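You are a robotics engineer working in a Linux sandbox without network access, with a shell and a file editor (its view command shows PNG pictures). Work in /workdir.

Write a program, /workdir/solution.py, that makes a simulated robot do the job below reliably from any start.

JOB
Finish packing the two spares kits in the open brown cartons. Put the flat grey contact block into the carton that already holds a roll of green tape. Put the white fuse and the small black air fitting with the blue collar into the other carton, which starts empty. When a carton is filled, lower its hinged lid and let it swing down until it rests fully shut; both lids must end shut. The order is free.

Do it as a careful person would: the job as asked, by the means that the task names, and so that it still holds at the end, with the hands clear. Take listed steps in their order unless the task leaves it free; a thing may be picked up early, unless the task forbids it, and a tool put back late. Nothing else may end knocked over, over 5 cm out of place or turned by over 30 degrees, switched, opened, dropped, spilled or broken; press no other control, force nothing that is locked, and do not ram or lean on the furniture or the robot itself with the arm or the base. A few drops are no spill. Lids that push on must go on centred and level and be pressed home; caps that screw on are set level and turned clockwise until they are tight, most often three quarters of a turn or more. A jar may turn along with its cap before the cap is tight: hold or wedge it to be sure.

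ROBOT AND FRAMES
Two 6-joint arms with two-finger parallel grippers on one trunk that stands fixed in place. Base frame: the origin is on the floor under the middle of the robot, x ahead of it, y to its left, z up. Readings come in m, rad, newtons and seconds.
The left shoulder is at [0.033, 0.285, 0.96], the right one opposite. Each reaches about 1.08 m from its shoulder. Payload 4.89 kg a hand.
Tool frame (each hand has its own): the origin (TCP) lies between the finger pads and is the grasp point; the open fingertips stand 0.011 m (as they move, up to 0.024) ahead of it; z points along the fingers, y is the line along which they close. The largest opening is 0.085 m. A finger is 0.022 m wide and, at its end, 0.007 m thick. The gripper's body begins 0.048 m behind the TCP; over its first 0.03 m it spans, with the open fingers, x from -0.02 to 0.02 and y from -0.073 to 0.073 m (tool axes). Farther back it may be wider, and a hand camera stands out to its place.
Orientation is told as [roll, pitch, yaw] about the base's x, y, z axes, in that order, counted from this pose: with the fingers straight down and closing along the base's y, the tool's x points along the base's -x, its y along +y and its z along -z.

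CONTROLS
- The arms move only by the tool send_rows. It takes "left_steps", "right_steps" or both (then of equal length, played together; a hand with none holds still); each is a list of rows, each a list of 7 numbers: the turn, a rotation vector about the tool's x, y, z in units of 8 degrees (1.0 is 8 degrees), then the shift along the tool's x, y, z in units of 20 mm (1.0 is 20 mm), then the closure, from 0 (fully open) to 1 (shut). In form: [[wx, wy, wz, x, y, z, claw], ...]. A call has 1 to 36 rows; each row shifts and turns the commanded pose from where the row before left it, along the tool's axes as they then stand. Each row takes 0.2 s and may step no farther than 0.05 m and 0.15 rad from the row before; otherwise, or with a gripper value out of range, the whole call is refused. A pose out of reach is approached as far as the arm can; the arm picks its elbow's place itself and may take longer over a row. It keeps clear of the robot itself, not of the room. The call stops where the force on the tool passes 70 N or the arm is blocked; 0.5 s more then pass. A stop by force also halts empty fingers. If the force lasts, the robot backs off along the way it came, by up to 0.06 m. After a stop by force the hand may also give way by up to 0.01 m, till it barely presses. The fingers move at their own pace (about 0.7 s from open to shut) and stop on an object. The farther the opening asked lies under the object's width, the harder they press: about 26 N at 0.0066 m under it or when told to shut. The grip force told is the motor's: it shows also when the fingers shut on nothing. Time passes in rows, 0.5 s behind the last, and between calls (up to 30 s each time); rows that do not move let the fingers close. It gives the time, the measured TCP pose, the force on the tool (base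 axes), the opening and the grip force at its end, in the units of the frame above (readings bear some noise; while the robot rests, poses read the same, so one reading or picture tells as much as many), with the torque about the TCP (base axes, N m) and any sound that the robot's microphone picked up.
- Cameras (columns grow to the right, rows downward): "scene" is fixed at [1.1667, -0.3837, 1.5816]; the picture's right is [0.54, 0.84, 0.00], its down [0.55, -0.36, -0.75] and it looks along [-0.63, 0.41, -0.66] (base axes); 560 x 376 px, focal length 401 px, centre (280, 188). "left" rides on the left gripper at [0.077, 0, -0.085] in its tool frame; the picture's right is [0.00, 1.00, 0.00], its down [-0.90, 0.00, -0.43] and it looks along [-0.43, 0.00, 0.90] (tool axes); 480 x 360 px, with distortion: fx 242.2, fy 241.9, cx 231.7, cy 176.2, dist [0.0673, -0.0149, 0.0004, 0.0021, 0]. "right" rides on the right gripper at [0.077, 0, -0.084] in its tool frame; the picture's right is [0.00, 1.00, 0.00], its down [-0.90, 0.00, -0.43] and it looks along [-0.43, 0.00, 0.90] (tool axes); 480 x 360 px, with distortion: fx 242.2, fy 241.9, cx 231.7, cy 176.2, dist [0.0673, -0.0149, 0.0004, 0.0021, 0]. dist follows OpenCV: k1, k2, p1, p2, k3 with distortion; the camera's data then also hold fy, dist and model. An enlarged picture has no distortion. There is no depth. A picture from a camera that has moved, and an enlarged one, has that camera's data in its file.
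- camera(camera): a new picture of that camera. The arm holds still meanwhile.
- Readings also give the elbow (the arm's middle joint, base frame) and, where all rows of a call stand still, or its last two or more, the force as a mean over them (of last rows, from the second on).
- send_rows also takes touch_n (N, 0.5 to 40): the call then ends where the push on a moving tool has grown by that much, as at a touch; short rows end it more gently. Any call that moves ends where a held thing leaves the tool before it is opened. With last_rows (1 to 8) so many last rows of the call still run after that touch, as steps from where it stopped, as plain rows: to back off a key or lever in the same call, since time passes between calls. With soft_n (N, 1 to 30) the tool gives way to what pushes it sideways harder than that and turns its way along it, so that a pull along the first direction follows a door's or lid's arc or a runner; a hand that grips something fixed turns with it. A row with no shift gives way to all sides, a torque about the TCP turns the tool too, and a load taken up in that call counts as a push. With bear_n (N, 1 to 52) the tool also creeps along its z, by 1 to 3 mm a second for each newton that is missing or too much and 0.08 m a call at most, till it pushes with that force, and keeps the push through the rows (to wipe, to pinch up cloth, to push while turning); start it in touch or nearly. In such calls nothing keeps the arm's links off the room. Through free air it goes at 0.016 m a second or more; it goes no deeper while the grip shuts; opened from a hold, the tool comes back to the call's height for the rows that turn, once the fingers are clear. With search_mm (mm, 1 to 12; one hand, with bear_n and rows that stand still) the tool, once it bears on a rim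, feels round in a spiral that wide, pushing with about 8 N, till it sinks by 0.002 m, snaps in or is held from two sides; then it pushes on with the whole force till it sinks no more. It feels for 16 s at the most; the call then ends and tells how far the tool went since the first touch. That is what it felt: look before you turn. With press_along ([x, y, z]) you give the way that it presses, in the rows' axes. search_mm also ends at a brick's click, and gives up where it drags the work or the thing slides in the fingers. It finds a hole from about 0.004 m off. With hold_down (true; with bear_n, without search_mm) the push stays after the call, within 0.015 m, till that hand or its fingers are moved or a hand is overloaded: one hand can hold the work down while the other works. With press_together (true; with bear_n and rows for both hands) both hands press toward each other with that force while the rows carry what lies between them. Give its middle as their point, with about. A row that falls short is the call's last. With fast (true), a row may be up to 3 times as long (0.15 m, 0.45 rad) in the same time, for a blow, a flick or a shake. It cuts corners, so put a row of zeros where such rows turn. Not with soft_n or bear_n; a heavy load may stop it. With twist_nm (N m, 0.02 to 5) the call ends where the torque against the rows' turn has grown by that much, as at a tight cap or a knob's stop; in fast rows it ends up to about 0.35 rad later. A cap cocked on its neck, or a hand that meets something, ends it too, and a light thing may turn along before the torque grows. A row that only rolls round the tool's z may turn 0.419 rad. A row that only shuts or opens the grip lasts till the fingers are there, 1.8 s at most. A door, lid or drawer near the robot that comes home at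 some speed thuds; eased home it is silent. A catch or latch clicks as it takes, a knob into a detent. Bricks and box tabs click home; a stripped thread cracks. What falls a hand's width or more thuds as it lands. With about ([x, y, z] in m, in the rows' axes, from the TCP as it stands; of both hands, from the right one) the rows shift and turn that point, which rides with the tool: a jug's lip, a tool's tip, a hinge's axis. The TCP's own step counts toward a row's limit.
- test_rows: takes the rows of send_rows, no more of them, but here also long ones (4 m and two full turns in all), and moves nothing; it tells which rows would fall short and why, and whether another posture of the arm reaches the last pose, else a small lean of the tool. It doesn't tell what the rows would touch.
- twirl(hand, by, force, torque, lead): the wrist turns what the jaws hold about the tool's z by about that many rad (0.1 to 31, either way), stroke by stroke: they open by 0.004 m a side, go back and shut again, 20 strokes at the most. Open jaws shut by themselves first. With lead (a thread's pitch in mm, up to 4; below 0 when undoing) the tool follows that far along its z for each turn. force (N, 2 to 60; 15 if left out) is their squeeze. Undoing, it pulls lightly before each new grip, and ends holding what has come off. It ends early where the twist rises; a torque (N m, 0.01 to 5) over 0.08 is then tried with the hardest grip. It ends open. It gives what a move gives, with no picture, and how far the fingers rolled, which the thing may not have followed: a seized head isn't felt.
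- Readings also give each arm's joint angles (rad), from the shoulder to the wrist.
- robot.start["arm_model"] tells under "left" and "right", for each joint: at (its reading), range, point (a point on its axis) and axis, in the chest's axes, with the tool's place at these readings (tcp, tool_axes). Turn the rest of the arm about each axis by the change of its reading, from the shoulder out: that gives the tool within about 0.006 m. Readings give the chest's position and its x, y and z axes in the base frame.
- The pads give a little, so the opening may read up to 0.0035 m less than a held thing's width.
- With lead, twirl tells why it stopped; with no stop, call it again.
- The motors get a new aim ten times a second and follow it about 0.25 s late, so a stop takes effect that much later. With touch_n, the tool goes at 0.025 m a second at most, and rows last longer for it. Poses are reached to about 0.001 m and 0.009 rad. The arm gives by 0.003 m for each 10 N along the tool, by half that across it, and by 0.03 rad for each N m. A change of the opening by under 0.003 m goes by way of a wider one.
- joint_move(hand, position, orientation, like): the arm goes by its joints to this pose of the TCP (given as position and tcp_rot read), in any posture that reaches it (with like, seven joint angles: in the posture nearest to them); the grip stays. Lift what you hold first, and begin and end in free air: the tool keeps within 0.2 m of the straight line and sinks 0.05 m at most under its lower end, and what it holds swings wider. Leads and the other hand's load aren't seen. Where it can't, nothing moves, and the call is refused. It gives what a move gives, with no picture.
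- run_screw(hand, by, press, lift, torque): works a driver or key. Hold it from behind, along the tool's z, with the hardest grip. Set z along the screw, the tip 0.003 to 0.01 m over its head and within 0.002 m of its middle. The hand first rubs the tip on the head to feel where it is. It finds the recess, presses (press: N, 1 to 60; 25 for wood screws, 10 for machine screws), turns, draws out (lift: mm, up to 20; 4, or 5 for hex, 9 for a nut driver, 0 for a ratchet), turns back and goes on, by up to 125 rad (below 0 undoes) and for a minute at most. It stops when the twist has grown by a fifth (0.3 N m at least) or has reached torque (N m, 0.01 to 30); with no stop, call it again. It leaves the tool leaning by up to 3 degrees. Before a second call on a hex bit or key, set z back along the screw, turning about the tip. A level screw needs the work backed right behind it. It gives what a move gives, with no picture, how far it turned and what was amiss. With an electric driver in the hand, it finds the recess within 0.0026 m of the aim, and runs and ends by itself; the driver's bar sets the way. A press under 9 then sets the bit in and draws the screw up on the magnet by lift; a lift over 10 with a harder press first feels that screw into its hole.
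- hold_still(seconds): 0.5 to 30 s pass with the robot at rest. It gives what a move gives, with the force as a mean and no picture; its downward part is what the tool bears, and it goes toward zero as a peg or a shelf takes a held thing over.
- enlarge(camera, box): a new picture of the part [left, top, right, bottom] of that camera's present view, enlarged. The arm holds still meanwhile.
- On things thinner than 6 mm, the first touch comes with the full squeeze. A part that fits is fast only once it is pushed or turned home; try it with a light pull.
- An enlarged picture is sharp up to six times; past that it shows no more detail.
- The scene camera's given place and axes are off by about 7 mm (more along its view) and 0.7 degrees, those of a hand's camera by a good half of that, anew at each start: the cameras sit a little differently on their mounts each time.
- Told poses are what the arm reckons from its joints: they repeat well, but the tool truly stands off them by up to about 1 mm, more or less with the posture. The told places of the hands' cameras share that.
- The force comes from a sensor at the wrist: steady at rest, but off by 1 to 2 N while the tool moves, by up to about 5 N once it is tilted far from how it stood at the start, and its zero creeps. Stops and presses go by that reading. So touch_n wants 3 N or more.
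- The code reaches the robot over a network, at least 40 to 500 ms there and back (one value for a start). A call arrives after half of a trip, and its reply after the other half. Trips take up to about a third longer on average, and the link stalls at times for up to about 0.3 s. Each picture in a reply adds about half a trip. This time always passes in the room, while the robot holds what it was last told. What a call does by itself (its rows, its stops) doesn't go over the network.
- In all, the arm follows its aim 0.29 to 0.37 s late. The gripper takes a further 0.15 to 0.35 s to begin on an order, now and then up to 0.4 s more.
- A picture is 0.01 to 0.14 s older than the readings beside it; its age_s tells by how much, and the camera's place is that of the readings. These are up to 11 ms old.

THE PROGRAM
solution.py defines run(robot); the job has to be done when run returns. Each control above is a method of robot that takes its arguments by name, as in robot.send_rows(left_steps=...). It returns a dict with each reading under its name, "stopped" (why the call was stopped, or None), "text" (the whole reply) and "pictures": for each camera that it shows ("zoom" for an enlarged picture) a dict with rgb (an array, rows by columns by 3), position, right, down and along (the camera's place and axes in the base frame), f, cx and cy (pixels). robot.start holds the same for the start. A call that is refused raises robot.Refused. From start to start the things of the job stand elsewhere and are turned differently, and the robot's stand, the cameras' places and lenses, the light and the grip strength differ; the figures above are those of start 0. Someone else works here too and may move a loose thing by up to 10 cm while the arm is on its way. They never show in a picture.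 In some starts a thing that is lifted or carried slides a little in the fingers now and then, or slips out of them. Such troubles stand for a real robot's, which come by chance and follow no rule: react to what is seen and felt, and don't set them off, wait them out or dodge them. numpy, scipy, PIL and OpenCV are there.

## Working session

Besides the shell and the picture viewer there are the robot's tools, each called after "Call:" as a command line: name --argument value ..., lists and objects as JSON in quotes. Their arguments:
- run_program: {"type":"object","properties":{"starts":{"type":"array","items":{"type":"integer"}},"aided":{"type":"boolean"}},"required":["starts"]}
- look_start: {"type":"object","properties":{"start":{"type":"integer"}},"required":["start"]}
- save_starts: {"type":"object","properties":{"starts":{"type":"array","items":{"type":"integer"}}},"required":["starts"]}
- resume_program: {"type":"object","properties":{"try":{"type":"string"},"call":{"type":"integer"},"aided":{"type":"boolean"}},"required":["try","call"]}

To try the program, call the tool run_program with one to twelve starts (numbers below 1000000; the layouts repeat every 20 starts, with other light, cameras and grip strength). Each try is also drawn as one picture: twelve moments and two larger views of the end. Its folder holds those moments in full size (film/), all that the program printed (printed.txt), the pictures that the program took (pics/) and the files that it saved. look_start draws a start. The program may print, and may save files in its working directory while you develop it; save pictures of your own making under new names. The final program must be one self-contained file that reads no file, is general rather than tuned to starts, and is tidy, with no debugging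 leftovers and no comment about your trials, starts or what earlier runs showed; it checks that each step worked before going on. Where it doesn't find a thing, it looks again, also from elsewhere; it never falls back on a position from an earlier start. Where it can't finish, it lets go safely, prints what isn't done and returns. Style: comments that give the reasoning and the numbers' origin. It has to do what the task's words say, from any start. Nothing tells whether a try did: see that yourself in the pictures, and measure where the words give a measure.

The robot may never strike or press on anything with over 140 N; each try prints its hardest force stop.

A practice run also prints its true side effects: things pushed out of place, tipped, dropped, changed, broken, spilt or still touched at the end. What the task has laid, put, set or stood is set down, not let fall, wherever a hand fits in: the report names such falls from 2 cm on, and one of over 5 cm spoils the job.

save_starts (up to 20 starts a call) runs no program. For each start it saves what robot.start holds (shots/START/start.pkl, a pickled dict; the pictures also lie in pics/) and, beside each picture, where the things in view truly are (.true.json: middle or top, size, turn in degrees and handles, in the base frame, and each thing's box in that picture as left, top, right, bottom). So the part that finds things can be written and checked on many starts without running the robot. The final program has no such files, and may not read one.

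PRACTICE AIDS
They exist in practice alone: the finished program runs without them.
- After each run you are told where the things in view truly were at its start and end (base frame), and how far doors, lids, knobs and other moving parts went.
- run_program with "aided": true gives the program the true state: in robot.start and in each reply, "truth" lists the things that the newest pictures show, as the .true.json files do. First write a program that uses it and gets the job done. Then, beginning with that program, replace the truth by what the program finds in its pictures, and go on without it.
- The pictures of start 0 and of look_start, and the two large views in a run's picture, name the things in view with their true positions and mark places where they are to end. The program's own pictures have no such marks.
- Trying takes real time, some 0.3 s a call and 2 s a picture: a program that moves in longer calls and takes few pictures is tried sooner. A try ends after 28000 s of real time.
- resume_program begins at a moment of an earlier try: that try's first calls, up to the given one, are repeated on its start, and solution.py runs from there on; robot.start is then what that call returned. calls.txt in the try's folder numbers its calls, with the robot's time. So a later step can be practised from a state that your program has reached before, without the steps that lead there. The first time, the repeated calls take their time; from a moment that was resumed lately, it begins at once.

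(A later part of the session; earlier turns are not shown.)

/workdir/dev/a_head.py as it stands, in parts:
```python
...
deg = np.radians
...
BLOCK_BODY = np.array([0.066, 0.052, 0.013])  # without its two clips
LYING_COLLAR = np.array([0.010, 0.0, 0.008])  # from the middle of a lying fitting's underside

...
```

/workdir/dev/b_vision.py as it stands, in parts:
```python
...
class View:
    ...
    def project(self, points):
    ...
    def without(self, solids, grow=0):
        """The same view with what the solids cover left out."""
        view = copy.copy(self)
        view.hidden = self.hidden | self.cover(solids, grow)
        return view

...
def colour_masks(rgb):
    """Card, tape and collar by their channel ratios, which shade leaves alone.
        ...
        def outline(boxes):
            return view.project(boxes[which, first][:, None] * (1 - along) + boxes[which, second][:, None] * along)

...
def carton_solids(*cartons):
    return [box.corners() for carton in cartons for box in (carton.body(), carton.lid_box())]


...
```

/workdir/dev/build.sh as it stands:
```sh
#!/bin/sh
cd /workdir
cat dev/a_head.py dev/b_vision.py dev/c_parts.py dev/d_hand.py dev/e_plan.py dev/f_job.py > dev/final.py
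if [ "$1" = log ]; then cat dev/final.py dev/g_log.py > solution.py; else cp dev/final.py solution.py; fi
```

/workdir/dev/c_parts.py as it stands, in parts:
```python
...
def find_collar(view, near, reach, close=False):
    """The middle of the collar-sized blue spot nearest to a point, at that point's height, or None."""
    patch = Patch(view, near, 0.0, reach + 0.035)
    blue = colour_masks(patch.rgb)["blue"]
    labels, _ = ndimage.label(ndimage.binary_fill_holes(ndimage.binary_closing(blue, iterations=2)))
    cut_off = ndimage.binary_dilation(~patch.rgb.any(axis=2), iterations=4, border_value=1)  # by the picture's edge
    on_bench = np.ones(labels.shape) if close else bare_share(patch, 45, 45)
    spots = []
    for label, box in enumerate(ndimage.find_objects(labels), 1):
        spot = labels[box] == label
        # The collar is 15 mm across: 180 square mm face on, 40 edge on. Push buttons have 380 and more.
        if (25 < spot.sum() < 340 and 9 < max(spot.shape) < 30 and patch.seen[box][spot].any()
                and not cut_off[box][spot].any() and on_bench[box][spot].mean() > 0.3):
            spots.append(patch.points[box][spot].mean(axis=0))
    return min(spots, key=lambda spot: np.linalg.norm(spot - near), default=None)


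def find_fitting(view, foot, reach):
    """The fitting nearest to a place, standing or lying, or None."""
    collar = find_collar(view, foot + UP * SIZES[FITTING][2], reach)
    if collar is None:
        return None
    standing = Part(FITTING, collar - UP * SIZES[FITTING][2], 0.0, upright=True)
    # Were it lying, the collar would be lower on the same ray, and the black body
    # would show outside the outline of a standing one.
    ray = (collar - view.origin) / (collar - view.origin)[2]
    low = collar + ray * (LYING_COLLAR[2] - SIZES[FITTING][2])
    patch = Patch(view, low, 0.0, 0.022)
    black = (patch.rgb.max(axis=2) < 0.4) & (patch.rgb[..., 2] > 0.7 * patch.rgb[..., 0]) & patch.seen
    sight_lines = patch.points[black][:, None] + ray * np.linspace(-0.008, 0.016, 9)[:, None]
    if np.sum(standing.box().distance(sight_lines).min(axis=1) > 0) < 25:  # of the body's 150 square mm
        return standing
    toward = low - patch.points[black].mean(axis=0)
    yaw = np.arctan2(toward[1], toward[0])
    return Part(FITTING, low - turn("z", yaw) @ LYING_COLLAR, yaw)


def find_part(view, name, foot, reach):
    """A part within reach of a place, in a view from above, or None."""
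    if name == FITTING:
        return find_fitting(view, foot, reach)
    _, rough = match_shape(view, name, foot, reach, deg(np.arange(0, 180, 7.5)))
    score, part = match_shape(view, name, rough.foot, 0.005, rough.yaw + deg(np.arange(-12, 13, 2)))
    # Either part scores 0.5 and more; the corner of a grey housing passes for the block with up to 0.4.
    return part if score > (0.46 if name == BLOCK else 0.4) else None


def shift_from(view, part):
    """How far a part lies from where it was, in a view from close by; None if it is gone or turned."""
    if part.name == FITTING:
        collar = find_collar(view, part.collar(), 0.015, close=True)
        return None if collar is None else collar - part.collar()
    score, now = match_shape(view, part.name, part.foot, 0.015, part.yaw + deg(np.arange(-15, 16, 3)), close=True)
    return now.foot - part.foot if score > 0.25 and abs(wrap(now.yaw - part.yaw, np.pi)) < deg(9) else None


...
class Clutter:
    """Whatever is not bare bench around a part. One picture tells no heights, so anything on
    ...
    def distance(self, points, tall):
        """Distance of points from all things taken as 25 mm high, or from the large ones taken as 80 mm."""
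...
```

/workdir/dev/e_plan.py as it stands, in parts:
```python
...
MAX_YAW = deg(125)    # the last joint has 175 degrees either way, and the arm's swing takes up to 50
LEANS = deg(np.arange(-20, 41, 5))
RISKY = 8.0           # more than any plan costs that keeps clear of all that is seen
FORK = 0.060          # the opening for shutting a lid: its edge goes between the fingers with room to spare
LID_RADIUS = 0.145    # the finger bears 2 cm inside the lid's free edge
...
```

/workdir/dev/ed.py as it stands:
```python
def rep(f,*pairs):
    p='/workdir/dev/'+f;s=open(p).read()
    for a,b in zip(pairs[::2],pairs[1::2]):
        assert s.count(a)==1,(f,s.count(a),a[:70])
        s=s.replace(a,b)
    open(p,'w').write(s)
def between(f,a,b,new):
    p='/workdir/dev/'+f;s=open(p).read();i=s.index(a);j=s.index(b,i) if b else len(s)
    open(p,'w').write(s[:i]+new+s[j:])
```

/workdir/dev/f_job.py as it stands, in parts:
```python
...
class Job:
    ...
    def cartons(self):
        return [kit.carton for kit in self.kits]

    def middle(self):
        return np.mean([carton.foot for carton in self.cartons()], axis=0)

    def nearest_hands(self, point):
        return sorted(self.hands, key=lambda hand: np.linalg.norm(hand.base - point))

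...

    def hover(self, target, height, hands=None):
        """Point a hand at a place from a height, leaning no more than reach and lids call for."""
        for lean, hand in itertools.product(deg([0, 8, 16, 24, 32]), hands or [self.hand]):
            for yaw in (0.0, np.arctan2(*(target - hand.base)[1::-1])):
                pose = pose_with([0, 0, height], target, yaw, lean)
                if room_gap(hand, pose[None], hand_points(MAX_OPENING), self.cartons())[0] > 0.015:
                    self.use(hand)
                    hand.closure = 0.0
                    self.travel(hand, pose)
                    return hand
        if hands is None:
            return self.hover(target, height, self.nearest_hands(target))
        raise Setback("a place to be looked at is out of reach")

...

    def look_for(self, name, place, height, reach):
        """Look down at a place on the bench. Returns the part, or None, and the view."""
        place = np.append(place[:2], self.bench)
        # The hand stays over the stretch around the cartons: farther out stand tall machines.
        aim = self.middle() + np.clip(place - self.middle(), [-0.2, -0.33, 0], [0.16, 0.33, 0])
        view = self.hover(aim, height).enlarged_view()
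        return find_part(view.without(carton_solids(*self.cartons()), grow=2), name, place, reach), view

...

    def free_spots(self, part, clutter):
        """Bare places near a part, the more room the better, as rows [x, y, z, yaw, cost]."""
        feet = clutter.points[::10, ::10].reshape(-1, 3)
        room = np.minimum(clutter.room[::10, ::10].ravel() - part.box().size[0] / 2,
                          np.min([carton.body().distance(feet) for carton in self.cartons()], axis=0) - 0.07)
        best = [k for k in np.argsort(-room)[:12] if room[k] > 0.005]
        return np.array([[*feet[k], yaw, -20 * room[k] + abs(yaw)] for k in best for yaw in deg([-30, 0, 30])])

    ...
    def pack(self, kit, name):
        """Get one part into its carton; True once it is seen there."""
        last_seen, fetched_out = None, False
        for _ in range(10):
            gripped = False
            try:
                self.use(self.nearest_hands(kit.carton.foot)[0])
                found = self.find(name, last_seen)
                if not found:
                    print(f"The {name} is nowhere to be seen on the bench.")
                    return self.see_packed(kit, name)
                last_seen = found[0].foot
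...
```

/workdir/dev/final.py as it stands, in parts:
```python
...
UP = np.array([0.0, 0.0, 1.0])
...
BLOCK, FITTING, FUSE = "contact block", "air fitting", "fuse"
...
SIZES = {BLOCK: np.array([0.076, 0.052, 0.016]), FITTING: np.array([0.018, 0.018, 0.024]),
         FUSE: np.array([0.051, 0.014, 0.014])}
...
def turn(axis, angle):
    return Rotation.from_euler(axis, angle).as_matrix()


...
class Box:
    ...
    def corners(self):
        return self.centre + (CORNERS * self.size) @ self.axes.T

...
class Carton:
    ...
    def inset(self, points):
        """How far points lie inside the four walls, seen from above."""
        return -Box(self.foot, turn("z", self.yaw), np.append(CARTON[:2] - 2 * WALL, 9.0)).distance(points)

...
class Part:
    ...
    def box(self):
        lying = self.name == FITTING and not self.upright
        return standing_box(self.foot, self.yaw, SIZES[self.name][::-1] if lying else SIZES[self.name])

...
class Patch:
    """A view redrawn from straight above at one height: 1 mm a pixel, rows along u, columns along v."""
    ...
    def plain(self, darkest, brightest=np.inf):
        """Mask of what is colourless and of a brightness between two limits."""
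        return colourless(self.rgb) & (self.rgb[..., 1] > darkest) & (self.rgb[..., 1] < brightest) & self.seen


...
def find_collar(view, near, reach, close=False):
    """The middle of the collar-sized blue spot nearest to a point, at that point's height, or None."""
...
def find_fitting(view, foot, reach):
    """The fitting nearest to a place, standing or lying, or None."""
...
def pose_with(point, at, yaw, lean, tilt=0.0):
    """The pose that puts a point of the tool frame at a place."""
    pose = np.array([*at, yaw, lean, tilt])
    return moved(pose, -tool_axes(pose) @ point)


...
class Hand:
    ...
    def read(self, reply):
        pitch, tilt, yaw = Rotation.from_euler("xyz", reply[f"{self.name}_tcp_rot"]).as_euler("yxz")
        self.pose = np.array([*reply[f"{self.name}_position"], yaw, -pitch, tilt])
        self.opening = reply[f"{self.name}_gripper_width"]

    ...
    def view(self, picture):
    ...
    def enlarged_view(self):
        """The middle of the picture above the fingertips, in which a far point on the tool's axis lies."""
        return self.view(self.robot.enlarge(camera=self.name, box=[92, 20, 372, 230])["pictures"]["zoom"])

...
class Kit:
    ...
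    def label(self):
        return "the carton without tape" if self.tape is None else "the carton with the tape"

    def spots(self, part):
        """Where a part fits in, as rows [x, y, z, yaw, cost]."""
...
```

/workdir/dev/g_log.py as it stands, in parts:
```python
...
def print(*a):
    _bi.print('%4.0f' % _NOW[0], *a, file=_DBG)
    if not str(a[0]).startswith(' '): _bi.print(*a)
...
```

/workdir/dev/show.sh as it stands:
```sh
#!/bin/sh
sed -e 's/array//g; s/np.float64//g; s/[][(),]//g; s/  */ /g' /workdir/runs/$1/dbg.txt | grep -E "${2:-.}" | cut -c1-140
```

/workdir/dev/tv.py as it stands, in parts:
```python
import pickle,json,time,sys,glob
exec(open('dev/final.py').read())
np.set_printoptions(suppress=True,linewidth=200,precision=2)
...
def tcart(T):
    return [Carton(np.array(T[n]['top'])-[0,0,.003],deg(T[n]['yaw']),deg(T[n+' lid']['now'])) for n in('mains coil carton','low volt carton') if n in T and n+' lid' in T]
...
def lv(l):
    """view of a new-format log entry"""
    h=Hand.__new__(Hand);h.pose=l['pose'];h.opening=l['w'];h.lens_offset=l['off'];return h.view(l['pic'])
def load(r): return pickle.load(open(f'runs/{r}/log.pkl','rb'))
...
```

```bash
cd /workdir && dev/show.sh 016_start108; sed -n 1,22p runs/016_start108/moves.txt | cut -c1-260; ls runs/016_start108/film; python3 - <<'E'
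exec(open('dev/tv.py').read())
L=load('016_start108')
print(L[2]['truth']['air fitting'])
E
```

```text
 229 #0 carton 598.6 -202.4 800.7 179.8 109.6 1.0
 232 #2 find air f 0.19 620.8 -109.1 800. 0 True err 7.8 3.9 3. -81 98 sc 0
 234 #3 find air f 0.11 620.7 -115.2 800. 0 True err 7.7 -2.2 3. -81 98 sc 0
 234 plan right None 2.0s
 234 plan left None 1.9s
 234 plan right 18 30 -90. 5. 0. 5. 649.3 4.8 826.3 1.2s
 246 #4 shift 4.7 11.6 true -7.7 2.2 sc 0
 249 touch 16.7 w 30.4
 249 The air fitting: a finger came down on something.
 255 #5 find air f 0.11 620.6 -114.2 800. 0 True err 7.6 -1.2 3. -81 98 sc 0
 255 plan right None 1.9s
 255 plan left None 1.7s
 255 plan right 18 30 90. -5. 0. -5. 672.1 -14.2 826.3 1.1s
 270 touch 16.8 w 30.4
 270 The air fitting: a finger came down on something.
 276 #6 find air f 0.11 621. -114.2 800. 0 True err 8. -1.2 3. -82 98 sc 0
 276 plan right None 2.0s
 276 plan left None 1.8s
 276 plan right 18 30 -90. 5. 0. 5. 649.5 -4.2 826.3 1.1s
 288 #7 shift 4.8 10.4 true -8. 1.2 sc 0
 292 touch 16.6 w 30.0
 292 The air fitting: a finger came down on something.
 293 False
 293 time 293.2
4 {'right_steps': 5} {'position': [0.6, -0.2005, 1.1303], 'tcp_rot': [0.002, 0.0, 0.0], 'force': [0.4, 1.0, 0.4], 'gripper_width': 0.0851, 'gripper_force': 0.1}
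7 {'right_steps': 6} {'position': [0.6097, 0.0244, 1.0896], 'tcp_rot': [-0.002, 0.002, 0.0], 'force': [-0.2, -0.1, 0.1], 'gripper_width': 0.0851, 'gripper_force': 0.1}
9 {'right_steps': 5} {'position': [0.6212, -0.1096, 0.9703], 'tcp_rot': [0.003, 0.002, 0.0], 'force': [-0.2, 0.6, 0.6], 'gripper_width': 0.0851, 'gripper_force': 0.0}
11 {'right_steps': 14} {'position': [0.6209, -0.1039, 0.9208], 'tcp_rot': [0.005, -0.091, -1.576], 'force': [0.5, 0.1, -0.1], 'gripper_width': 0.0304, 'gripper_force': 0.1}
12 {'right_steps': 12, 'touch_n': 4} {'position': [0.6211, -0.1039, 0.8619], 'tcp_rot': [0.002, -0.084, -1.566], 'force': [0.8, 0.5, 0.5], 'gripper_width': 0.0304, 'gripper_force': 0.0}
14 {'right_steps': 1} {'position': [0.6251, -0.1034, 0.8611], 'tcp_rot': [-0.004, -0.092, -1.574], 'force': [-0.1, 0.8, 0.2], 'gripper_width': 0.0304, 'gripper_force': 0.1}
15 {'right_steps': 8, 'touch_n': 4} {'position': [0.6252, -0.1035, 0.8413], 'tcp_rot': [-0.005, -0.092, -1.574], 'force': [0.3, 0.7, 1.4], 'gripper_width': 0.0304, 'gripper_force': 0.2}
16 {'right_steps': 4} {'position': [0.6249, -0.1038, 0.92], 'tcp_rot': [0.004, -0.089, -1.574], 'force': [0.2, 0.3, -0.5], 'gripper_width': 0.0304, 'gripper_force': 0.0}
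17 {'right_steps': 20} {'position': [0.6203, -0.1161, 0.9705], 'tcp_rot': [0.0, 0.002, 0.004], 'force': [-0.3, 1.1, 0.8], 'gripper_width': 0.0851, 'gripper_force': 0.0}
19 {'right_steps': 14} {'position': [0.6211, -0.1026, 0.9214], 'tcp_rot': [0.003, 0.084, 1.571], 'force': [-0.2, 0.6, 0.9], 'gripper_width': 0.0304, 'gripper_force': 0.0}
20 {'right_steps': 13, 'touch_n': 4} {'position': [0.6211, -0.1028, 0.861], 'tcp_rot': [0.005, 0.084, 1.569], 'force': [-0.1, 0.6, 0.4], 'gripper_width': 0.0304, 'gripper_force': 0.1}
21 {'right_steps': 1} {'position': [0.62, -0.103, 0.8618], 'tcp_rot': [-0.007, 0.089, 1.567], 'force': [0.5, 0.4, 0.5], 'gripper_width': 0.0304, 'gripper_force': 0.0}
22 {'right_steps': 8, 'touch_n': 4} {'position': [0.6211, -0.1024, 0.8414], 'tcp_rot': [-0.006, 0.091, 1.576], 'force': [0.4, 0.6, 1.7], 'gripper_width': 0.0304, 'gripper_force': 0.3}
23 {'right_steps': 4} {'position': [0.6208, -0.1025, 0.9197], 'tcp_rot': [0.0, 0.091, 1.576], 'force': [1.2, 0.7, 0.3], 'gripper_width': 0.0304, 'gripper_force': 0.1}
24 {'right_steps': 20} {'position': [0.6214, -0.1141, 0.9707], 'tcp_rot': [0.002, -0.002, -0.005], 'force': [0.0, 1.1, 0.6], 'gripper_width': 0.0847, 'gripper_force': 0.0}
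26 {'right_steps': 14} {'position': [0.6199, -0.1025, 0.9208], 'tcp_rot': [0.002, -0.091, -1.573], 'force': [0.8, 0.7, 0.6], 'gripper_width': 0.03, 'gripper_force': 0.0}
27 {'right_steps': 12, 'touch_n': 4} {'position': [0.6214, -0.1028, 0.8623], 'tcp_rot': [-0.002, -0.084, -1.571], 'force': [0.3, 0.9, 0.7], 'gripper_width': 0.03, 'gripper_force': 0.0}
29 {'right_steps': 1} {'position': [0.6259, -0.1027, 0.8613], 'tcp_rot': [-0.002, -0.084, -1.571], 'force': [-0.2, 0.8, 0.2], 'gripper_width': 0.03, 'gripper_force': 0.1}
30 {'right_steps': 8, 'touch_n': 4} {'position': [0.6256, -0.1035, 0.8412], 'tcp_rot': [-0.002, -0.091, -1.564], 'force': [0.5, 0.5, 0.9], 'gripper_width': 0.03, 'gripper_force': 0.2}
31 {'right_steps': 4} {'position': [0.6256, -0.1035, 0.92], 'tcp_rot': [0.0, -0.091, -1.564], 'force': [0.0, 0.7, -0.1], 'gripper_width': 0.03, 'gripper_force': 0.1}
00_0s.png
01_18s.png
02_40s.png
03_60s.png
04_80s.png
05_99s.png
06_112s.png
07_142s.png
08_170s.png
09_205s.png
10_243s.png
11_293s.png
{'name': 'air fitting', 'centre': [0.613, -0.113, 0.808], 'size': [0.018, 0.018, 0.022], 'yaw': -99.0, 'tilt': 98, 'foot_top_z': [0.797, 0.819]}
```

```bash
cd /workdir && cat dev/t4.py dev/t7.py; cat > dev/t10.py <<'E'
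exec(open('dev/tv.py').read())
rows=[]
for r in sorted(glob.glob('runs/*/log.pkl')):
    r=r.split('/')[1]
    if int(r[:3])<7: continue
    L=load(r)
    for k,l in enumerate(L):
        if 'pic' not in l or 'pose' not in l or 'air fitting' not in l['truth']: continue
        if l['pic'].get('dist') is not None: continue
        t=l['truth']['air fitting']; c=np.array(t['centre'])
        if c[2]>0.82: continue
        cs=tcart(l['truth'])
        if any(k_.inset(c)>0 for k_ in cs): continue
        v=lv(l); px=v.project(c)
        if not(20<px[0]<v.shape[1]-20 and 20<px[1]<v.shape[0]-20): continue
        rows.append((r,k,l))
pickle.dump(rows,open('/tmp/fit.pkl','wb')); print(len(rows), sum(l['truth']['air fitting']['tilt']>30 for _,_,l in rows))
E
python3 dev/t10.py
```

```text
exec(open('dev/tv.py').read())
import os
runs=sorted(os.path.basename(os.path.dirname(f)) for f in glob.glob('runs/*/log.pkl') if os.path.basename(os.path.dirname(f))>='009')
D=[]
for r in runs:
    for k,l in enumerate(load(r)):
        if l.get('tag')=='find' and l['name'] in l['truth']:
            l['id']=f'{r[1:3]}_{r[9:]}#{k}';l['C']=tcart(l['truth']);D.append(l)
pickle.dump(D,open('/tmp/finds.pkl','wb'));print(len(D))
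exec(open('dev/tv.py').read())
D=pickle.load(open('/tmp/finds.pkl','rb'));R={n:[] for n in SIZES};_ms=match_shape;SC=[0]
def match_shape(*a,**k):
    r=_ms(*a,**k);SC.append(r[0]);return r
for l in D[int(sys.argv[1])::2]:
    n=l['name'];t=tpart(l['truth'],n);t.foot[2]=.8;v=lv(l).without(carton_solids(*l['C']),2);px=v.project(t.box().corners())
    inview=(px>5).all() and (px<np.array(v.shape[::-1])-5).all() and np.abs(t.foot-l['foot'])[:2].max()<l['reach']-.01
    p=find_part(v,n,l['foot'],l['reach']);e=None if p is None else np.linalg.norm((p.foot-t.foot)[:2])*1e3
    if (p is None and inview) or (p and e>6): print(l['id'],n[:4],l['reach'],inview,e and round(e),'%.2f'%SC[-1],((t.foot-l['C'][0].foot)[:2]*1e3).round())
    elif p: R[n].append((SC[-1],e))
for n in R: a=np.array(R[n]);print(n,len(a),'score',np.percentile(a[:,0],[0,5,50]),'err',np.percentile(a[:,1],[50,95,100]))Traceback (most recent call last):
  File "/workdir/dev/t10.py", line 6, in <module>
    L=load(r)
  File "<string>", line 34, in load
EOFError: Ran out of input
```

```bash
cd /workdir && sed -i 's/if int(r\[:3\])<7: continue/if int(r[:3])<9: continue/' dev/t10.py && python3 dev/t10.py && cat > dev/t11.py <<'E'
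exec(open('dev/tv.py').read())
rows=pickle.load(open('/tmp/fit.pkl','rb'));out=[];ims=[]
for r,k,l in rows:
    t=l['truth']['air fitting']; c=np.array(t['centre']); foot=np.array([*c[:2],0.8])
    v=lv(l).without(carton_solids(*tcart(l['truth'])),2)
    p=find_fitting(v,foot,0.03)
    col=find_collar(v,foot+UP*0.024,0.03)
    if col is None: print('none',r,k,t['tilt']); continue
    pa=Patch(v,col,0,0.014); b=ndimage.binary_fill_holes(ndimage.binary_closing(colour_masks(pa.rgb)['blue'],iterations=2))
    pts=np.argwhere(b); ev=np.sqrt(np.linalg.eigvalsh(np.cov(pts.T)))*4
    ray=col-v.origin; ang=np.degrees(np.arctan2(np.linalg.norm(ray[:2]),-ray[2]))
    err=np.linalg.norm((p.foot-foot)[:2])*1e3
    out.append((t['tilt']>30,b.sum(),*ev,ang,-ray[2],p.upright,err))
    if t['tilt']>30 or not p.upright or b.sum()<150:
        print(r,k,'tilt',t['tilt'],'yaw',t['yaw'],'area',b.sum(),ev.round(1),'ang %.0f h %.2f'%(ang,-ray[2]),p.upright,'err %.1f'%err)
        if t['tilt']>30: ims.append(np.clip(Patch(v,c,0,0.025).rgb*220,0,255))
out=np.array(out,float); s=out[out[:,0]==0]
print('standing',len(s)); print(np.percentile(s[:,[1,2,3,4,7]],[0,1,5,50,95,100],axis=0))
ims=[cv2.resize(i.astype(np.uint8),(150,150),interpolation=cv2.INTER_CUBIC) for i in ims]
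while len(ims)%9: ims.append(ims[0]*0)
cv2.imwrite('dev/v.png',np.vstack([np.hstack(ims[k:k+9]) for k in range(0,len(ims),9)])[...,::-1])
E
python3 dev/t11.py
```

```text
232 41
none 009_start22 5 0
none 010_start46 5 0
none 010_start49 1 0
none 011_start53 5 0
none 011_start54 5 0
none 011_start59 5 0
none 011_start59 10 0
none 012_start54 5 0
012_start54 27 tilt 98 yaw -37.0 area 38 [ 4.4 13.3] ang 25 h 0.40 True err 3.8
012_start54 28 tilt 98 yaw -37.0 area 48 [ 3.9 16.1] ang 27 h 0.24 False err 1.5
012_start54 29 tilt 98 yaw -37.0 area 38 [ 3.8 14.9] ang 19 h 0.24 False err 2.9
none 012_start62 15 0
012_start62 37 tilt 98 yaw 102.0 area 61 [ 5.5 14.7] ang 24 h 0.39 False err 5.5
012_start62 38 tilt 98 yaw 102.0 area 39 [ 4.4 14.6] ang 24 h 0.23 True err 10.2
012_start62 39 tilt 98 yaw 102.0 area 40 [ 3.2 15.8] ang 18 h 0.23 False err 5.3
012_start62 42 tilt 98 yaw 162.0 area 43 [ 3.6 16.3] ang 19 h 0.23 False err 3.6
012_start64 17 tilt 98 yaw -138.0 area 53 [ 4.4 15.6] ang 26 h 0.39 False err 1.0
012_start64 18 tilt 98 yaw -138.0 area 35 [ 4.6 14.6] ang 29 h 0.23 True err 6.5
012_start64 19 tilt 98 yaw -138.0 area 38 [ 3.5 15.9] ang 18 h 0.23 False err 2.8
012_start64 22 tilt 98 yaw -138.0 area 42 [ 3.6 15.8] ang 18 h 0.23 False err 2.9
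none 012_start67 27 98
012_start67 29 tilt 98 yaw -95.0 area 68 [ 6.3 14.9] ang 28 h 0.33 False err 3.2
012_start67 30 tilt 98 yaw -95.0 area 57 [ 5.1 14.9] ang 25 h 0.31 False err 4.1
012_start67 31 tilt 98 yaw -95.0 area 87 [ 8.3 14.9] ang 34 h 0.35 False err 3.1
012_start67 33 tilt 98 yaw -95.0 area 47 [ 4.8 12.9] ang 14 h 0.35 False err 2.2
012_start67 35 tilt 98 yaw -95.0 area 34 [ 3.4 13.3] ang 7 h 0.33 False err 2.3
012_start67 37 tilt 98 yaw -95.0 area 76 [ 7.5 14.2] ang 30 h 0.35 False err 2.5
none 012_start67 39 98
none 012_start67 41 98
none 012_start67 43 98
none 012_start67 45 98
012_start67 46 tilt 98 yaw -95.0 area 65 [ 6.1 14.8] ang 28 h 0.33 False err 3.0
012_start67 47 tilt 98 yaw -95.0 area 86 [ 8.3 14.5] ang 33 h 0.23 False err 2.1
none 012_start67 51 98
012_start67 52 tilt 98 yaw -95.0 area 82 [ 8.1 14.9] ang 33 h 0.23 False err 1.8
none 012_start67 57 98
none 013_start54 5 0
013_start54 29 tilt 98 yaw 52.0 area 38 [ 3.6 14.5] ang 24 h 0.40 True err 8.1
013_start54 30 tilt 98 yaw 52.0 area 67 [ 6.2 14.4] ang 25 h 0.24 False err 1.0
013_start54 31 tilt 98 yaw 52.0 area 39 [ 3.2 15.8] ang 18 h 0.24 False err 1.1
013_start62 30 tilt 98 yaw 99.0 area 86 [ 7.6 15.1] ang 30 h 0.40 False err 4.7
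013_start62 31 tilt 98 yaw 99.0 area 38 [ 3.4 15. ] ang 12 h 0.24 False err 4.0
013_start62 32 tilt 98 yaw 99.0 area 41 [ 3.2 16.2] ang 18 h 0.23 False err 4.4
013_start62 35 tilt 97 yaw 160.0 area 40 [ 3.4 16. ] ang 18 h 0.23 False err 5.3
013_start67 24 tilt 0 yaw -140.0 area 39 [ 4.9 12.6] ang 24 h 0.39 True err 5.5
013_start77 27 tilt 98 yaw 1.0 area 86 [ 8.2 14.5] ang 33 h 0.39 False err 1.9
013_start77 28 tilt 98 yaw 1.0 area 41 [ 3.5 15.8] ang 20 h 0.23 False err 3.2
none 016_start108 1 98
016_start108 2 tilt 98 yaw -99.0 area 42 [ 4.3 15. ] ang 24 h 0.36 True err 8.7
016_start108 3 tilt 98 yaw -99.0 area 30 [ 3.2 13.4] ang 18 h 0.24 True err 8.2
016_start108 5 tilt 98 yaw -99.0 area 31 [ 3.3 13.4] ang 18 h 0.24 True err 7.8
016_start108 6 tilt 98 yaw -98.0 area 29 [ 3.2 13.1] ang 18 h 0.24 True err 8.1
standing 181
[[ 39.     4.94  12.64   2.5    0.07]
 [162.    13.21  15.02   7.89   0.16]
 [165.    13.36  15.3   17.93   0.54]
 [179.    14.27  16.28  24.93   1.57]
 [198.    14.76  17.51  35.74   4.5 ]
 [201.    14.98  17.76  37.3    7.21]]
```

View /workdir/dev/v.png

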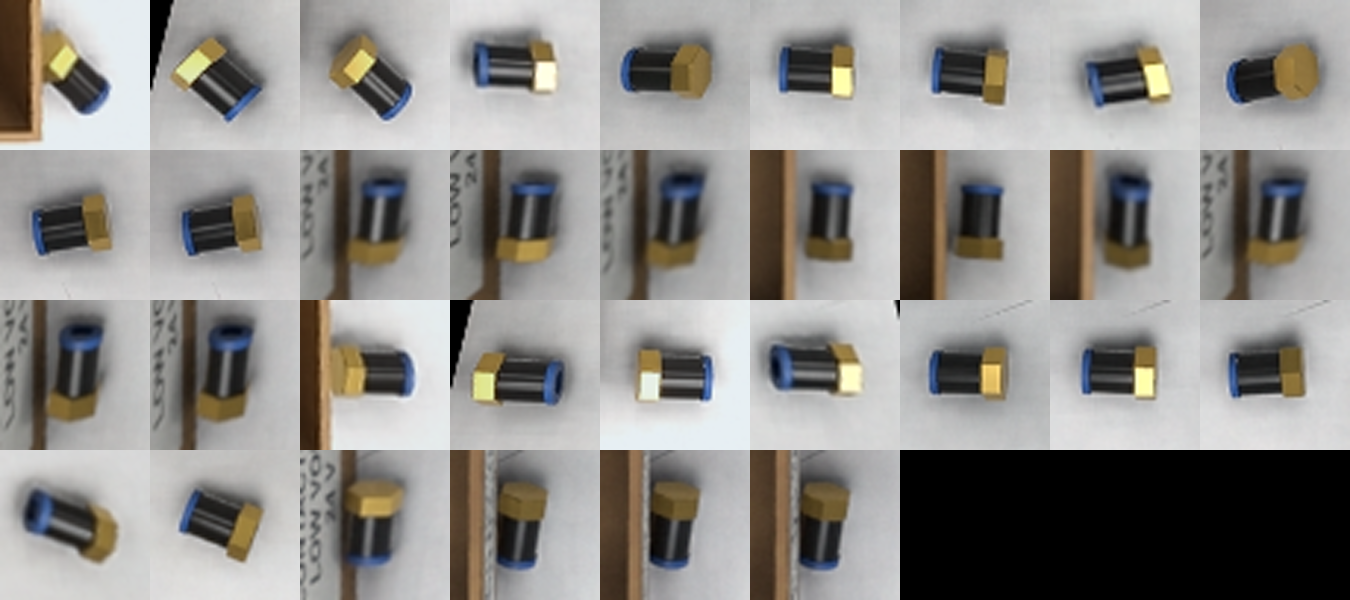

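```bash
cd /workdir && python3 - <<'E'
import sys; sys.path.insert(0,'dev')
from ed import rep, between
rep('c_parts.py',
'''    """The middle of the collar-sized blue spot nearest to a point, at that point's height, or None."""
''',
'''    """The collar-sized blue spot nearest to a point, as a point at that height for each square mm; or None."""
''',
'''        # The collar is 15 mm across: 180 square mm face on, 40 edge on. Push buttons have 380 and more.
        if (25 < spot.sum() < 340''',
'''        # The collar is 15 mm across: 180 square mm face on, 30 edge on. Push buttons have 380 and more.
        if (18 < spot.sum() < 340''',
'''            spots.append(patch.points[box][spot].mean(axis=0))
    return min(spots, key=lambda spot: np.linalg.norm(spot - near), default=None)
''',
'''            spots.append(patch.points[box][spot])
    return min(spots, key=lambda spot: np.linalg.norm(spot.mean(axis=0) - near), default=None)
''',
'''        collar = find_collar(view, part.collar(), 0.015, close=True)
        return None if collar is None else collar - part.collar()
''',
'''        spot = find_collar(view, part.collar(), 0.015, close=True)
        return None if spot is None else spot.mean(axis=0) - part.collar()
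''')
between('c_parts.py','def find_fitting(','def find_part(','''def find_fitting(view, foot, reach):
    """The fitting nearest to a place, standing or lying, or None."""
    spot = find_collar(view, foot + UP * SIZES[FITTING][2], reach)
    if spot is None:
        return None
    collar = spot.mean(axis=0)
    standing = Part(FITTING, collar - UP * SIZES[FITTING][2], 0.0, upright=True)
    # Were it lying, the collar would be lower on the same ray. Then either little of the collar's
    # face would show, or the black body would show outside the outline of a standing one.
    ray = (collar - view.origin) / (collar - view.origin)[2]
    low = collar + ray * (LYING_COLLAR[2] - SIZES[FITTING][2])
    patch = Patch(view, low, 0.0, 0.022)
    black = (patch.rgb.max(axis=2) < 0.4) & (patch.rgb[..., 2] > 0.7 * patch.rgb[..., 0]) & patch.seen
    sight_lines = patch.points[black][:, None] + ray * np.linspace(-0.012, 0.012, 9)[:, None]
    if len(spot) > 125 and np.sum(standing.box().distance(sight_lines).min(axis=1) > 0) < 25:
        return standing
    if black.sum() < 25:  # of the body's 150 square mm
        return None
    toward = low - patch.points[black].mean(axis=0)
    yaw = np.arctan2(toward[1], toward[0])
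    return Part(FITTING, low - turn("z", yaw) @ LYING_COLLAR, yaw)


''')
E
dev/build.sh log; cat > dev/t11.py <<'E'
exec(open('dev/tv.py').read())
rows=pickle.load(open('/tmp/fit.pkl','rb'))
for LYING_COLLAR in ([.010,0,.008],[.010,0,.012],[.011,0,.012],[.012,0,.012]):
  LYING_COLLAR=np.array(LYING_COLLAR);out=[];ims=[];bad=[]
  for r,k,l in rows:
    t=l['truth']['air fitting']; c=np.array(t['centre']); foot=np.array([*c[:2],0.8])
    if t['tilt']<30 and LYING_COLLAR[0]<.012: continue
    v=lv(l).without(carton_solids(*tcart(l['truth'])),2)
    p=find_fitting(v,foot,0.03)
    if p is None: bad.append((r[1:3]+r[9:],k,None)); continue
    if p.upright!=(t['tilt']<30): bad.append((r[1:3]+r[9:],k,p.upright))
    if t['tilt']>30:
        out.append(((p.foot-foot)@turn('z',p.yaw))[:2]*1e3)
        pa=Patch(v,c+UP*0.002,0,0.025); im=cv2.resize(np.clip(pa.rgb*220,0,255).astype(np.uint8),(153,153),interpolation=cv2.INTER_CUBIC)
        q=(p.box().corners()-c)[:,[1,0]]*3000+76; cv2.polylines(im,[cv2.convexHull(q.round().astype(np.int32))],True,(255,0,0)); cv2.circle(im,(76,76),2,(0,255,0),-1); ims.append(im)
  out=np.array(out);print(LYING_COLLAR*1e3,out.mean(0),out.std(0),np.abs(out).max(0),bad)
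while len(ims)%9: ims.append(ims[0]*0)
cv2.imwrite('dev/v.png',np.vstack([np.hstack(ims[k:k+9]) for k in range(0,len(ims),9)])[...,::-1])
E
python3 dev/t11.py
```

```text
[10.  0.  8.] [ 2.37 -0.74] [1.25 2.19] [5.76 4.97] [('1267', 27, None), ('1267', 39, None), ('1267', 41, None), ('1267', 43, None), ('1267', 45, None), ('1267', 51, None), ('1267', 57, None), ('16108', 1, None)]
[10.  0. 12.] [ 2.55 -1.19] [1.61 2.82] [5.78 5.68] [('1267', 27, None), ('1267', 39, None), ('1267', 41, None), ('1267', 43, None), ('1267', 45, None), ('1267', 51, None), ('1267', 57, None), ('16108', 1, None)]
[11.  0. 12.] [ 1.55 -1.19] [1.61 2.82] [4.78 5.68] [('1267', 27, None), ('1267', 39, None), ('1267', 41, None), ('1267', 43, None), ('1267', 45, None), ('1267', 51, None), ('1267', 57, None), ('16108', 1, None)]
[12.  0. 12.] [ 0.55 -1.19] [1.61 2.82] [3.78 5.68] [('0922', 5, None), ('1046', 5, None), ('1049', 1, None), ('1153', 5, None), ('1154', 5, None), ('1159', 5, None), ('1159', 10, None), ('1254', 5, None), ('1262', 15, None), ('1267', 27, None), ('1267', 39, None), ('1267', 41, None), ('1267', 43, None), ('1267', 45, None), ('1267', 51, None), ('1267', 57, None), ('1354', 5, None), ('1367', 24, None), ('16108', 1, None)]
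```

View /workdir/dev/v.png

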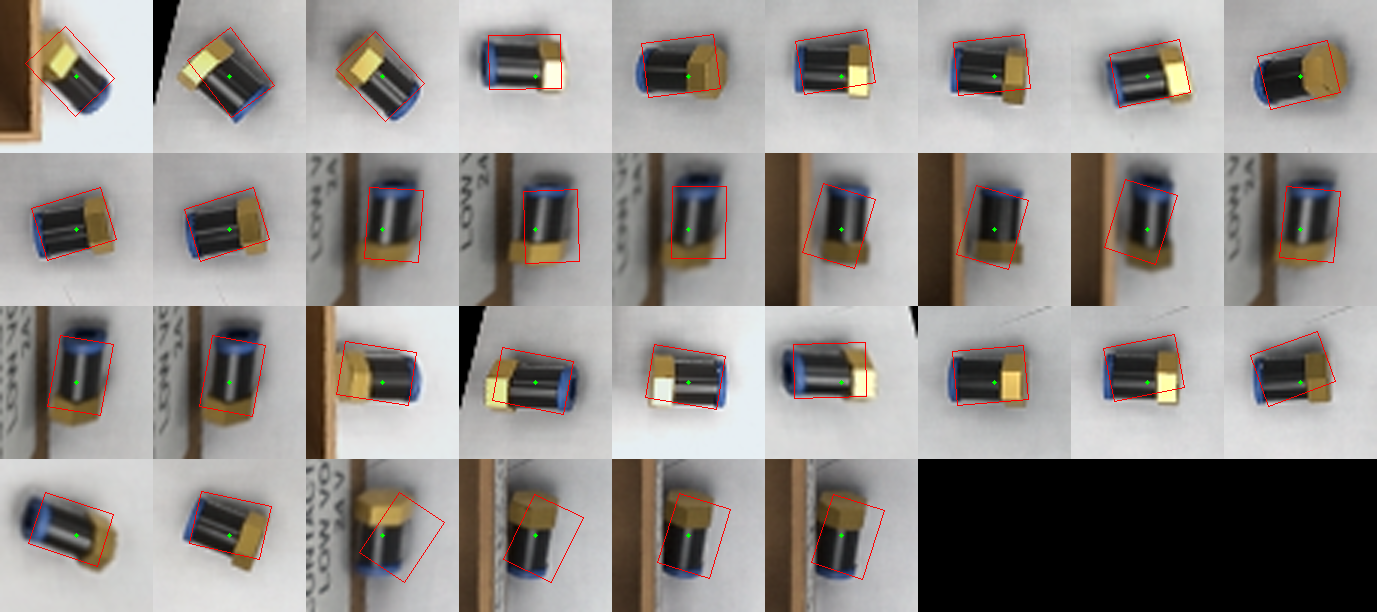

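```bash
cd /workdir && python3 - <<'E'
import sys; sys.path.insert(0,'dev')
from ed import rep, between
between('c_parts.py','def find_fitting(','def find_part(','''def find_fitting(view, foot, reach):
    """The fitting nearest to a place, standing or lying, or None."""
    length, _, _ = size = SIZES[FITTING][::-1]
    spot = find_collar(view, foot + UP * length, reach)
    if spot is None:
        return None
    collar = spot.mean(axis=0)
    standing = Part(FITTING, collar - UP * length, 0.0, upright=True)
    # Were it lying, the collar would be lower on the same ray. Then either little of the collar's
    # face would show, or body and brass base would show outside the outline of a standing one.
    ray = (collar - view.origin) / (collar - view.origin)[2]
    patch = Patch(view, collar + ray * (size[2] / 2 - length), 0.0, 0.026)
    labels, _ = ndimage.label(ndimage.binary_closing(patch.seen & ~patch.plain(0.25), iterations=2))  # shadow has 0.3
    shape = patch.points[(labels > 0) & (labels == labels[24:29, 24:29].max())]
    sight_lines = shape[:, None] + ray * np.linspace(-0.009, 0.015, 9)[:, None]
    if len(spot) > 125 and np.sum(standing.box().distance(sight_lines).min(axis=1) > 0.002) < 60:
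        return standing
    if not 200 < len(shape) < 700:  # about 400 square mm
        return None
    toward = collar + ray * (LYING_COLLAR[2] - length) - shape.mean(axis=0)
    return Part(FITTING, shape.mean(axis=0) - UP * size[2] / 2, np.arctan2(toward[1], toward[0]))


''')
E
dev/build.sh log; cat > dev/t11.py <<'E'
exec(open('dev/tv.py').read())
src=open('dev/final.py').read()
f=src[src.index('def find_fitting('):src.index('def find_part(')].replace("    if len(spot) > 125","    DBG.append((len(spot),len(shape),np.sum(standing.box().distance(sight_lines).min(axis=1) > 0.002)))\n    if len(spot) > 125")
DBG=[];exec(f)
rows=pickle.load(open('/tmp/fit.pkl','rb'))
for LYING_COLLAR in ([.011,0,.012],):
  LYING_COLLAR=np.array(LYING_COLLAR);out=[];ims=[];bad=[];S=[];Ly=[]
  for r,k,l in rows:
    t=l['truth']['air fitting']; c=np.array(t['centre']); foot=np.array([*c[:2],0.8])
    v=lv(l).without(carton_solids(*tcart(l['truth'])),2)
    p=find_fitting(v,foot,0.03)
    if p is None: bad.append((r[1:3]+r[9:],k,None)); continue
    (S if t['tilt']<30 else Ly).append(DBG[-1])
    if p.upright!=(t['tilt']<30): bad.append((r[1:3]+r[9:],k,p.upright,DBG[-1]))
    if t['tilt']>30:
        out.append(((p.foot-foot)@turn('z',p.yaw))[:2]*1e3)
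        pa=Patch(v,c+UP*0.002,0,0.025); im=cv2.resize(np.clip(pa.rgb*220,0,255).astype(np.uint8),(153,153),interpolation=cv2.INTER_CUBIC)
        q=(p.box().corners()-c)[:,[1,0]]*3000+76; cv2.polylines(im,[cv2.convexHull(q.round().astype(np.int32))],True,(255,0,0)); cv2.circle(im,(76,76),2,(0,255,0),-1); ims.append(im)
  out=np.array(out);print(LYING_COLLAR*1e3,out.mean(0),out.std(0),np.abs(out).max(0),bad)
  print(np.percentile(S,[0,5,50,95,100],axis=0));print(np.percentile(Ly,[0,5,50,95,100],axis=0))
while len(ims)%9: ims.append(ims[0]*0)
cv2.imwrite('dev/v.png',np.vstack([np.hstack(ims[k:k+9]) for k in range(0,len(ims),9)])[...,::-1])
E
python3 dev/t11.py
```

```text
[11.  0. 12.] [ 1.53 -0.95] [1.78 1.29] [5.25 4.58] [('0922', 5, None), ('1046', 5, None), ('1049', 1, None), ('1153', 5, None), ('1154', 5, None), ('1159', 5, None), ('1159', 10, None), ('1254', 5, None), ('1254', 27, None), ('1262', 15, None), ('1267', 27, None), ('1267', 39, None), ('1267', 41, None), ('1267', 43, None), ('1267', 45, None), ('1267', 51, None), ('1267', 57, None), ('1354', 5, None), ('1367', 24, None), ('16108', 1, None), ('16108', 2, None), ('16108', 3, None)]
[[158.     0.     0.  ]
 [166.95   0.     0.  ]
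 [180.   319.     0.  ]
 [198.   400.05   0.  ]
 [205.   444.     0.  ]]
[[ 30.   246.     7.  ]
 [ 33.25 249.45  49.6 ]
 [ 41.5  373.   177.  ]
 [ 84.55 396.3  213.8 ]
 [ 85.   408.   223.  ]]
```

View /workdir/dev/v.png

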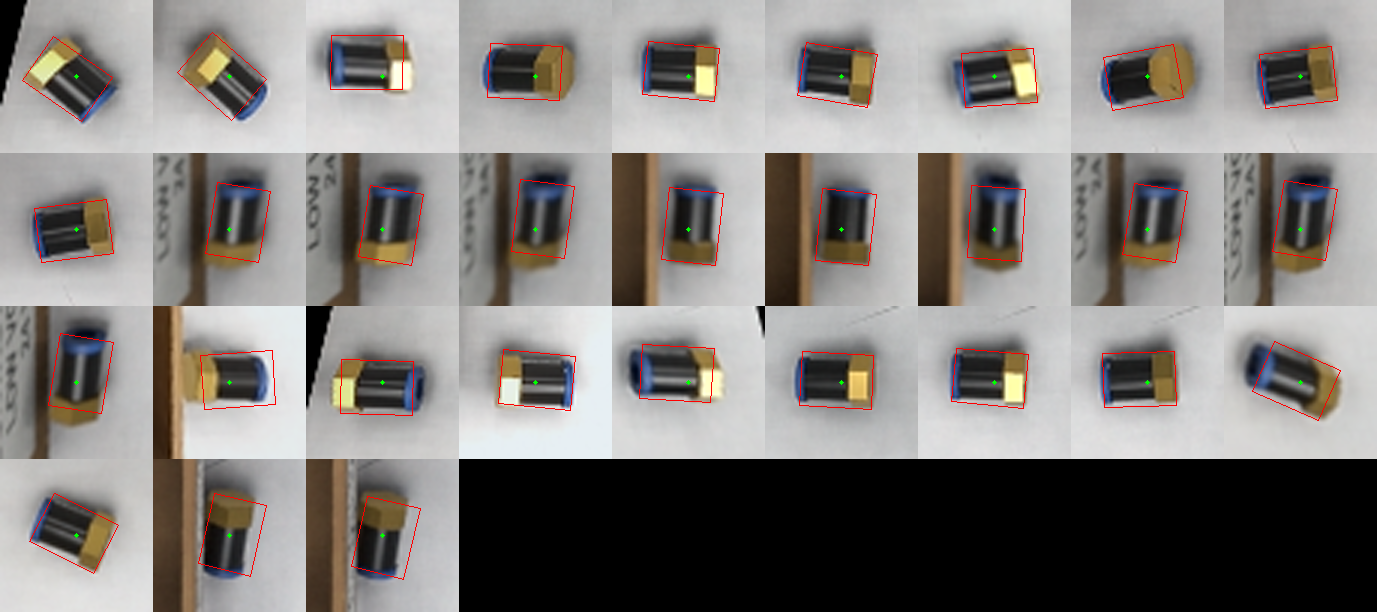

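```bash
cd /workdir && python3 - <<'E'
import sys; sys.path.insert(0,'dev')
from ed import rep, between
between('c_parts.py','def find_fitting(','def find_part(','''def find_fitting(view, foot, reach):
    """The fitting nearest to a place, standing or lying, or None."""
    _, width, height = SIZES[FITTING]
    spot = find_collar(view, foot + UP * height, reach)
    if spot is None:
        return None
    collar = spot.mean(axis=0)
    standing = Part(FITTING, collar - UP * height, 0.0, upright=True)
    # Were it lying, the collar would be lower on the same ray. Then either little of the collar's
    # face would show, or the black body and brass base would show outside a standing one's outline.
    ray = (collar - view.origin) / (collar - view.origin)[2]
    patch = Patch(view, collar + ray * (width / 2 - height), 0.0, 0.026)
    labels, _ = ndimage.label(ndimage.binary_closing(patch.seen & ~patch.plain(0.25), iterations=2))
    shape = patch.points[(labels > 0) & (labels == labels[23:30, 23:30].max())]  # the one at the patch's middle
    sight_lines = shape[:, None] + ray * np.linspace(-width / 2, height - width / 2, 9)[:, None]
    if len(spot) > 125 and np.sum(standing.box().distance(sight_lines).min(axis=1) > 0.002) < 60:
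        return standing
    if not 120 < len(shape) < 700:  # 400 square mm, of which a wall may hide half
        return None
    toward = collar + ray * (LYING_COLLAR[2] - height) - shape.mean(axis=0)
    return Part(FITTING, shape.mean(axis=0) - UP * width / 2, np.arctan2(toward[1], toward[0]))


''')
rep('a_head.py','''LYING_COLLAR = np.array([0.010, 0.0, 0.008])  # from the middle of a lying fitting's underside''',
'''LYING_COLLAR = np.array([0.011, 0.0, 0.012])  # what shows of it, from the middle of the fitting's underside''')
rep('e_plan.py','''LEANS = deg(np.arange(-20, 41, 5))
''','''LEANS = deg(np.arange(-20, 41, 5))
SIDES = deg([0, 60, -60, 115, -115])  # yaws that take the hand's camera round a place
''')
rep('f_job.py',
'''    def hover(self, target, height, hands=None):
        """Point a hand at a place from a height, leaning no more than reach and lids call for."""
        for lean, hand in itertools.product(deg([0, 8, 16, 24, 32]), hands or [self.hand]):
            for yaw in (0.0, np.arctan2(*(target - hand.base)[1::-1])):
                pose = pose_with([0, 0, height], target, yaw, lean)
                if room_gap''',
'''    def hover(self, target, height, hands=None, yaw=0.0):
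        """Point a hand at a place from a height, leaning toward its shoulder no more than reach and lids call for."""
        for slant, hand in itertools.product(deg([0, 8, 16, 24, 32]), hands or [self.hand]):
            for heading in (0.0, np.arctan2(*(target - hand.base)[1::-1])):
                pose = pose_with([0, 0, height], target, yaw, *slant * turn("z", heading - yaw)[:2, 0])
                if room_gap''',
'''            return self.hover(target, height, self.nearest_hands(target))
''','''            return self.hover(target, height, self.nearest_hands(target), yaw)
''')
between('f_job.py','    def look_for(','    def free_spots(','''    def look_for(self, name, place, height, reach, yaw):
        """Look down at a place on the bench. Returns the part, or None, and the view."""
        place = np.append(place[:2], self.bench)
        # The hand stays over the stretch around the cartons: farther out stand tall machines.
        aim = self.middle() + np.clip(place - self.middle(), [-0.2, -0.33, 0], [0.16, 0.33, 0])
        view = self.hover(aim, height, yaw=yaw).enlarged_view()
        return find_part(view.without(carton_solids(*self.cartons()), grow=2), name, place, reach), view

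    def measure(self, name, place, yaws):
        """The part near a place, from close above it, and the clutter around it; or None."""
        for yaw in yaws:
            for _ in range(3):
                part, view = self.look_for(name, place, 0.17, 0.11, yaw)
                if part is None:
                    break
                if np.linalg.norm((part.foot - place)[:2]) < 0.03:
                    return part, Clutter(view, part, self.cartons())
                place = part.foot
        return None

    def find(self, name, last_seen):
        """As measure, wherever the part is on the bench: first where it was, then ever farther out."""
        # A view may have misled, so each failed grip brings up another side to look from.
        yaws = np.roll(SIDES, -len(self.failed))
        found = last_seen is not None and self.measure(name, last_seen, yaws[:1])
        grid = [np.array([x, y, 0]) for x in (0, -0.12, 0.1) for y in (0, 0.15, -0.15, 0.3, -0.3)]
        # The second round has the camera on the hand's far side, for what lies behind a carton.
        for yaw, offset in itertools.product(SIDES[[0, 3]], sorted(grid, key=np.linalg.norm)):
            if found:
                break
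            part, _ = self.look_for(name, self.middle() + offset, 0.29, 0.19, yaw)
            found = part and self.measure(name, part.foot, yaws)
        return found

''')
rep('f_job.py','''        last_seen, fetched_out = None, False
''','''        last_seen, fetched_out, self.failed = None, False, []
''')
E
dev/build.sh log; python3 dev/t11.py; python3 - <<'E'
exec(open('dev/tv.py').read())
for yaw in (0,60,115,-115):
  for heading in (0,-30):
    yaw_,h=deg(yaw),deg(heading)
    p=pose_with([0,0,.2],np.zeros(3),yaw_,*deg(24)*turn('z',h-yaw_)[:2,0]); print(yaw,heading,p[:3]*1e3,np.degrees(p[3:]))
E
```

```text
[11.  0. 12.] [ 1.38 -0.71] [2.   1.48] [5.25 4.58] [('0922', 5, None), ('1046', 5, None), ('1049', 1, None), ('1153', 5, None), ('1154', 5, None), ('1159', 5, None), ('1159', 10, None), ('1254', 5, None), ('1262', 15, None), ('1267', 27, None), ('1267', 39, None), ('1267', 41, None), ('1267', 43, None), ('1267', 45, None), ('1267', 51, None), ('1267', 57, None), ('1354', 5, None), ('1367', 24, None), ('16108', 1, None)]
[[158.   174.     0.  ]
 [166.95 270.     0.  ]
 [180.   319.     0.  ]
 [198.   400.05   0.  ]
 [205.   444.     0.  ]]
[[ 30.  149.    1. ]
 [ 31.  196.   25. ]
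 [ 41.  356.  175. ]
 [ 84.4 395.4 211.4]
 [ 85.  408.  223. ]]
0 0 [-81.35   0.   182.71] [ 0. 24.  0.]
0 -30 [-70.97  38.88 182.9 ] [  0.    20.78 -12.  ]
60 0 [-80.91  -1.3  182.9 ] [ 60.    12.   -20.78]
60 -30 [-70.45  40.67 182.71] [ 60.   0. -24.]
115 0 [-81.01   1.09 182.86] [115.   -10.14 -21.75]
115 -30 [-69.05  42.04 182.93] [115.   -19.66 -13.77]
-115 0 [-81.01  -1.09 182.86] [-115.    -10.14   21.75]
-115 -30 [-70.33  40.85 182.72] [-115.      2.09   23.91]
```

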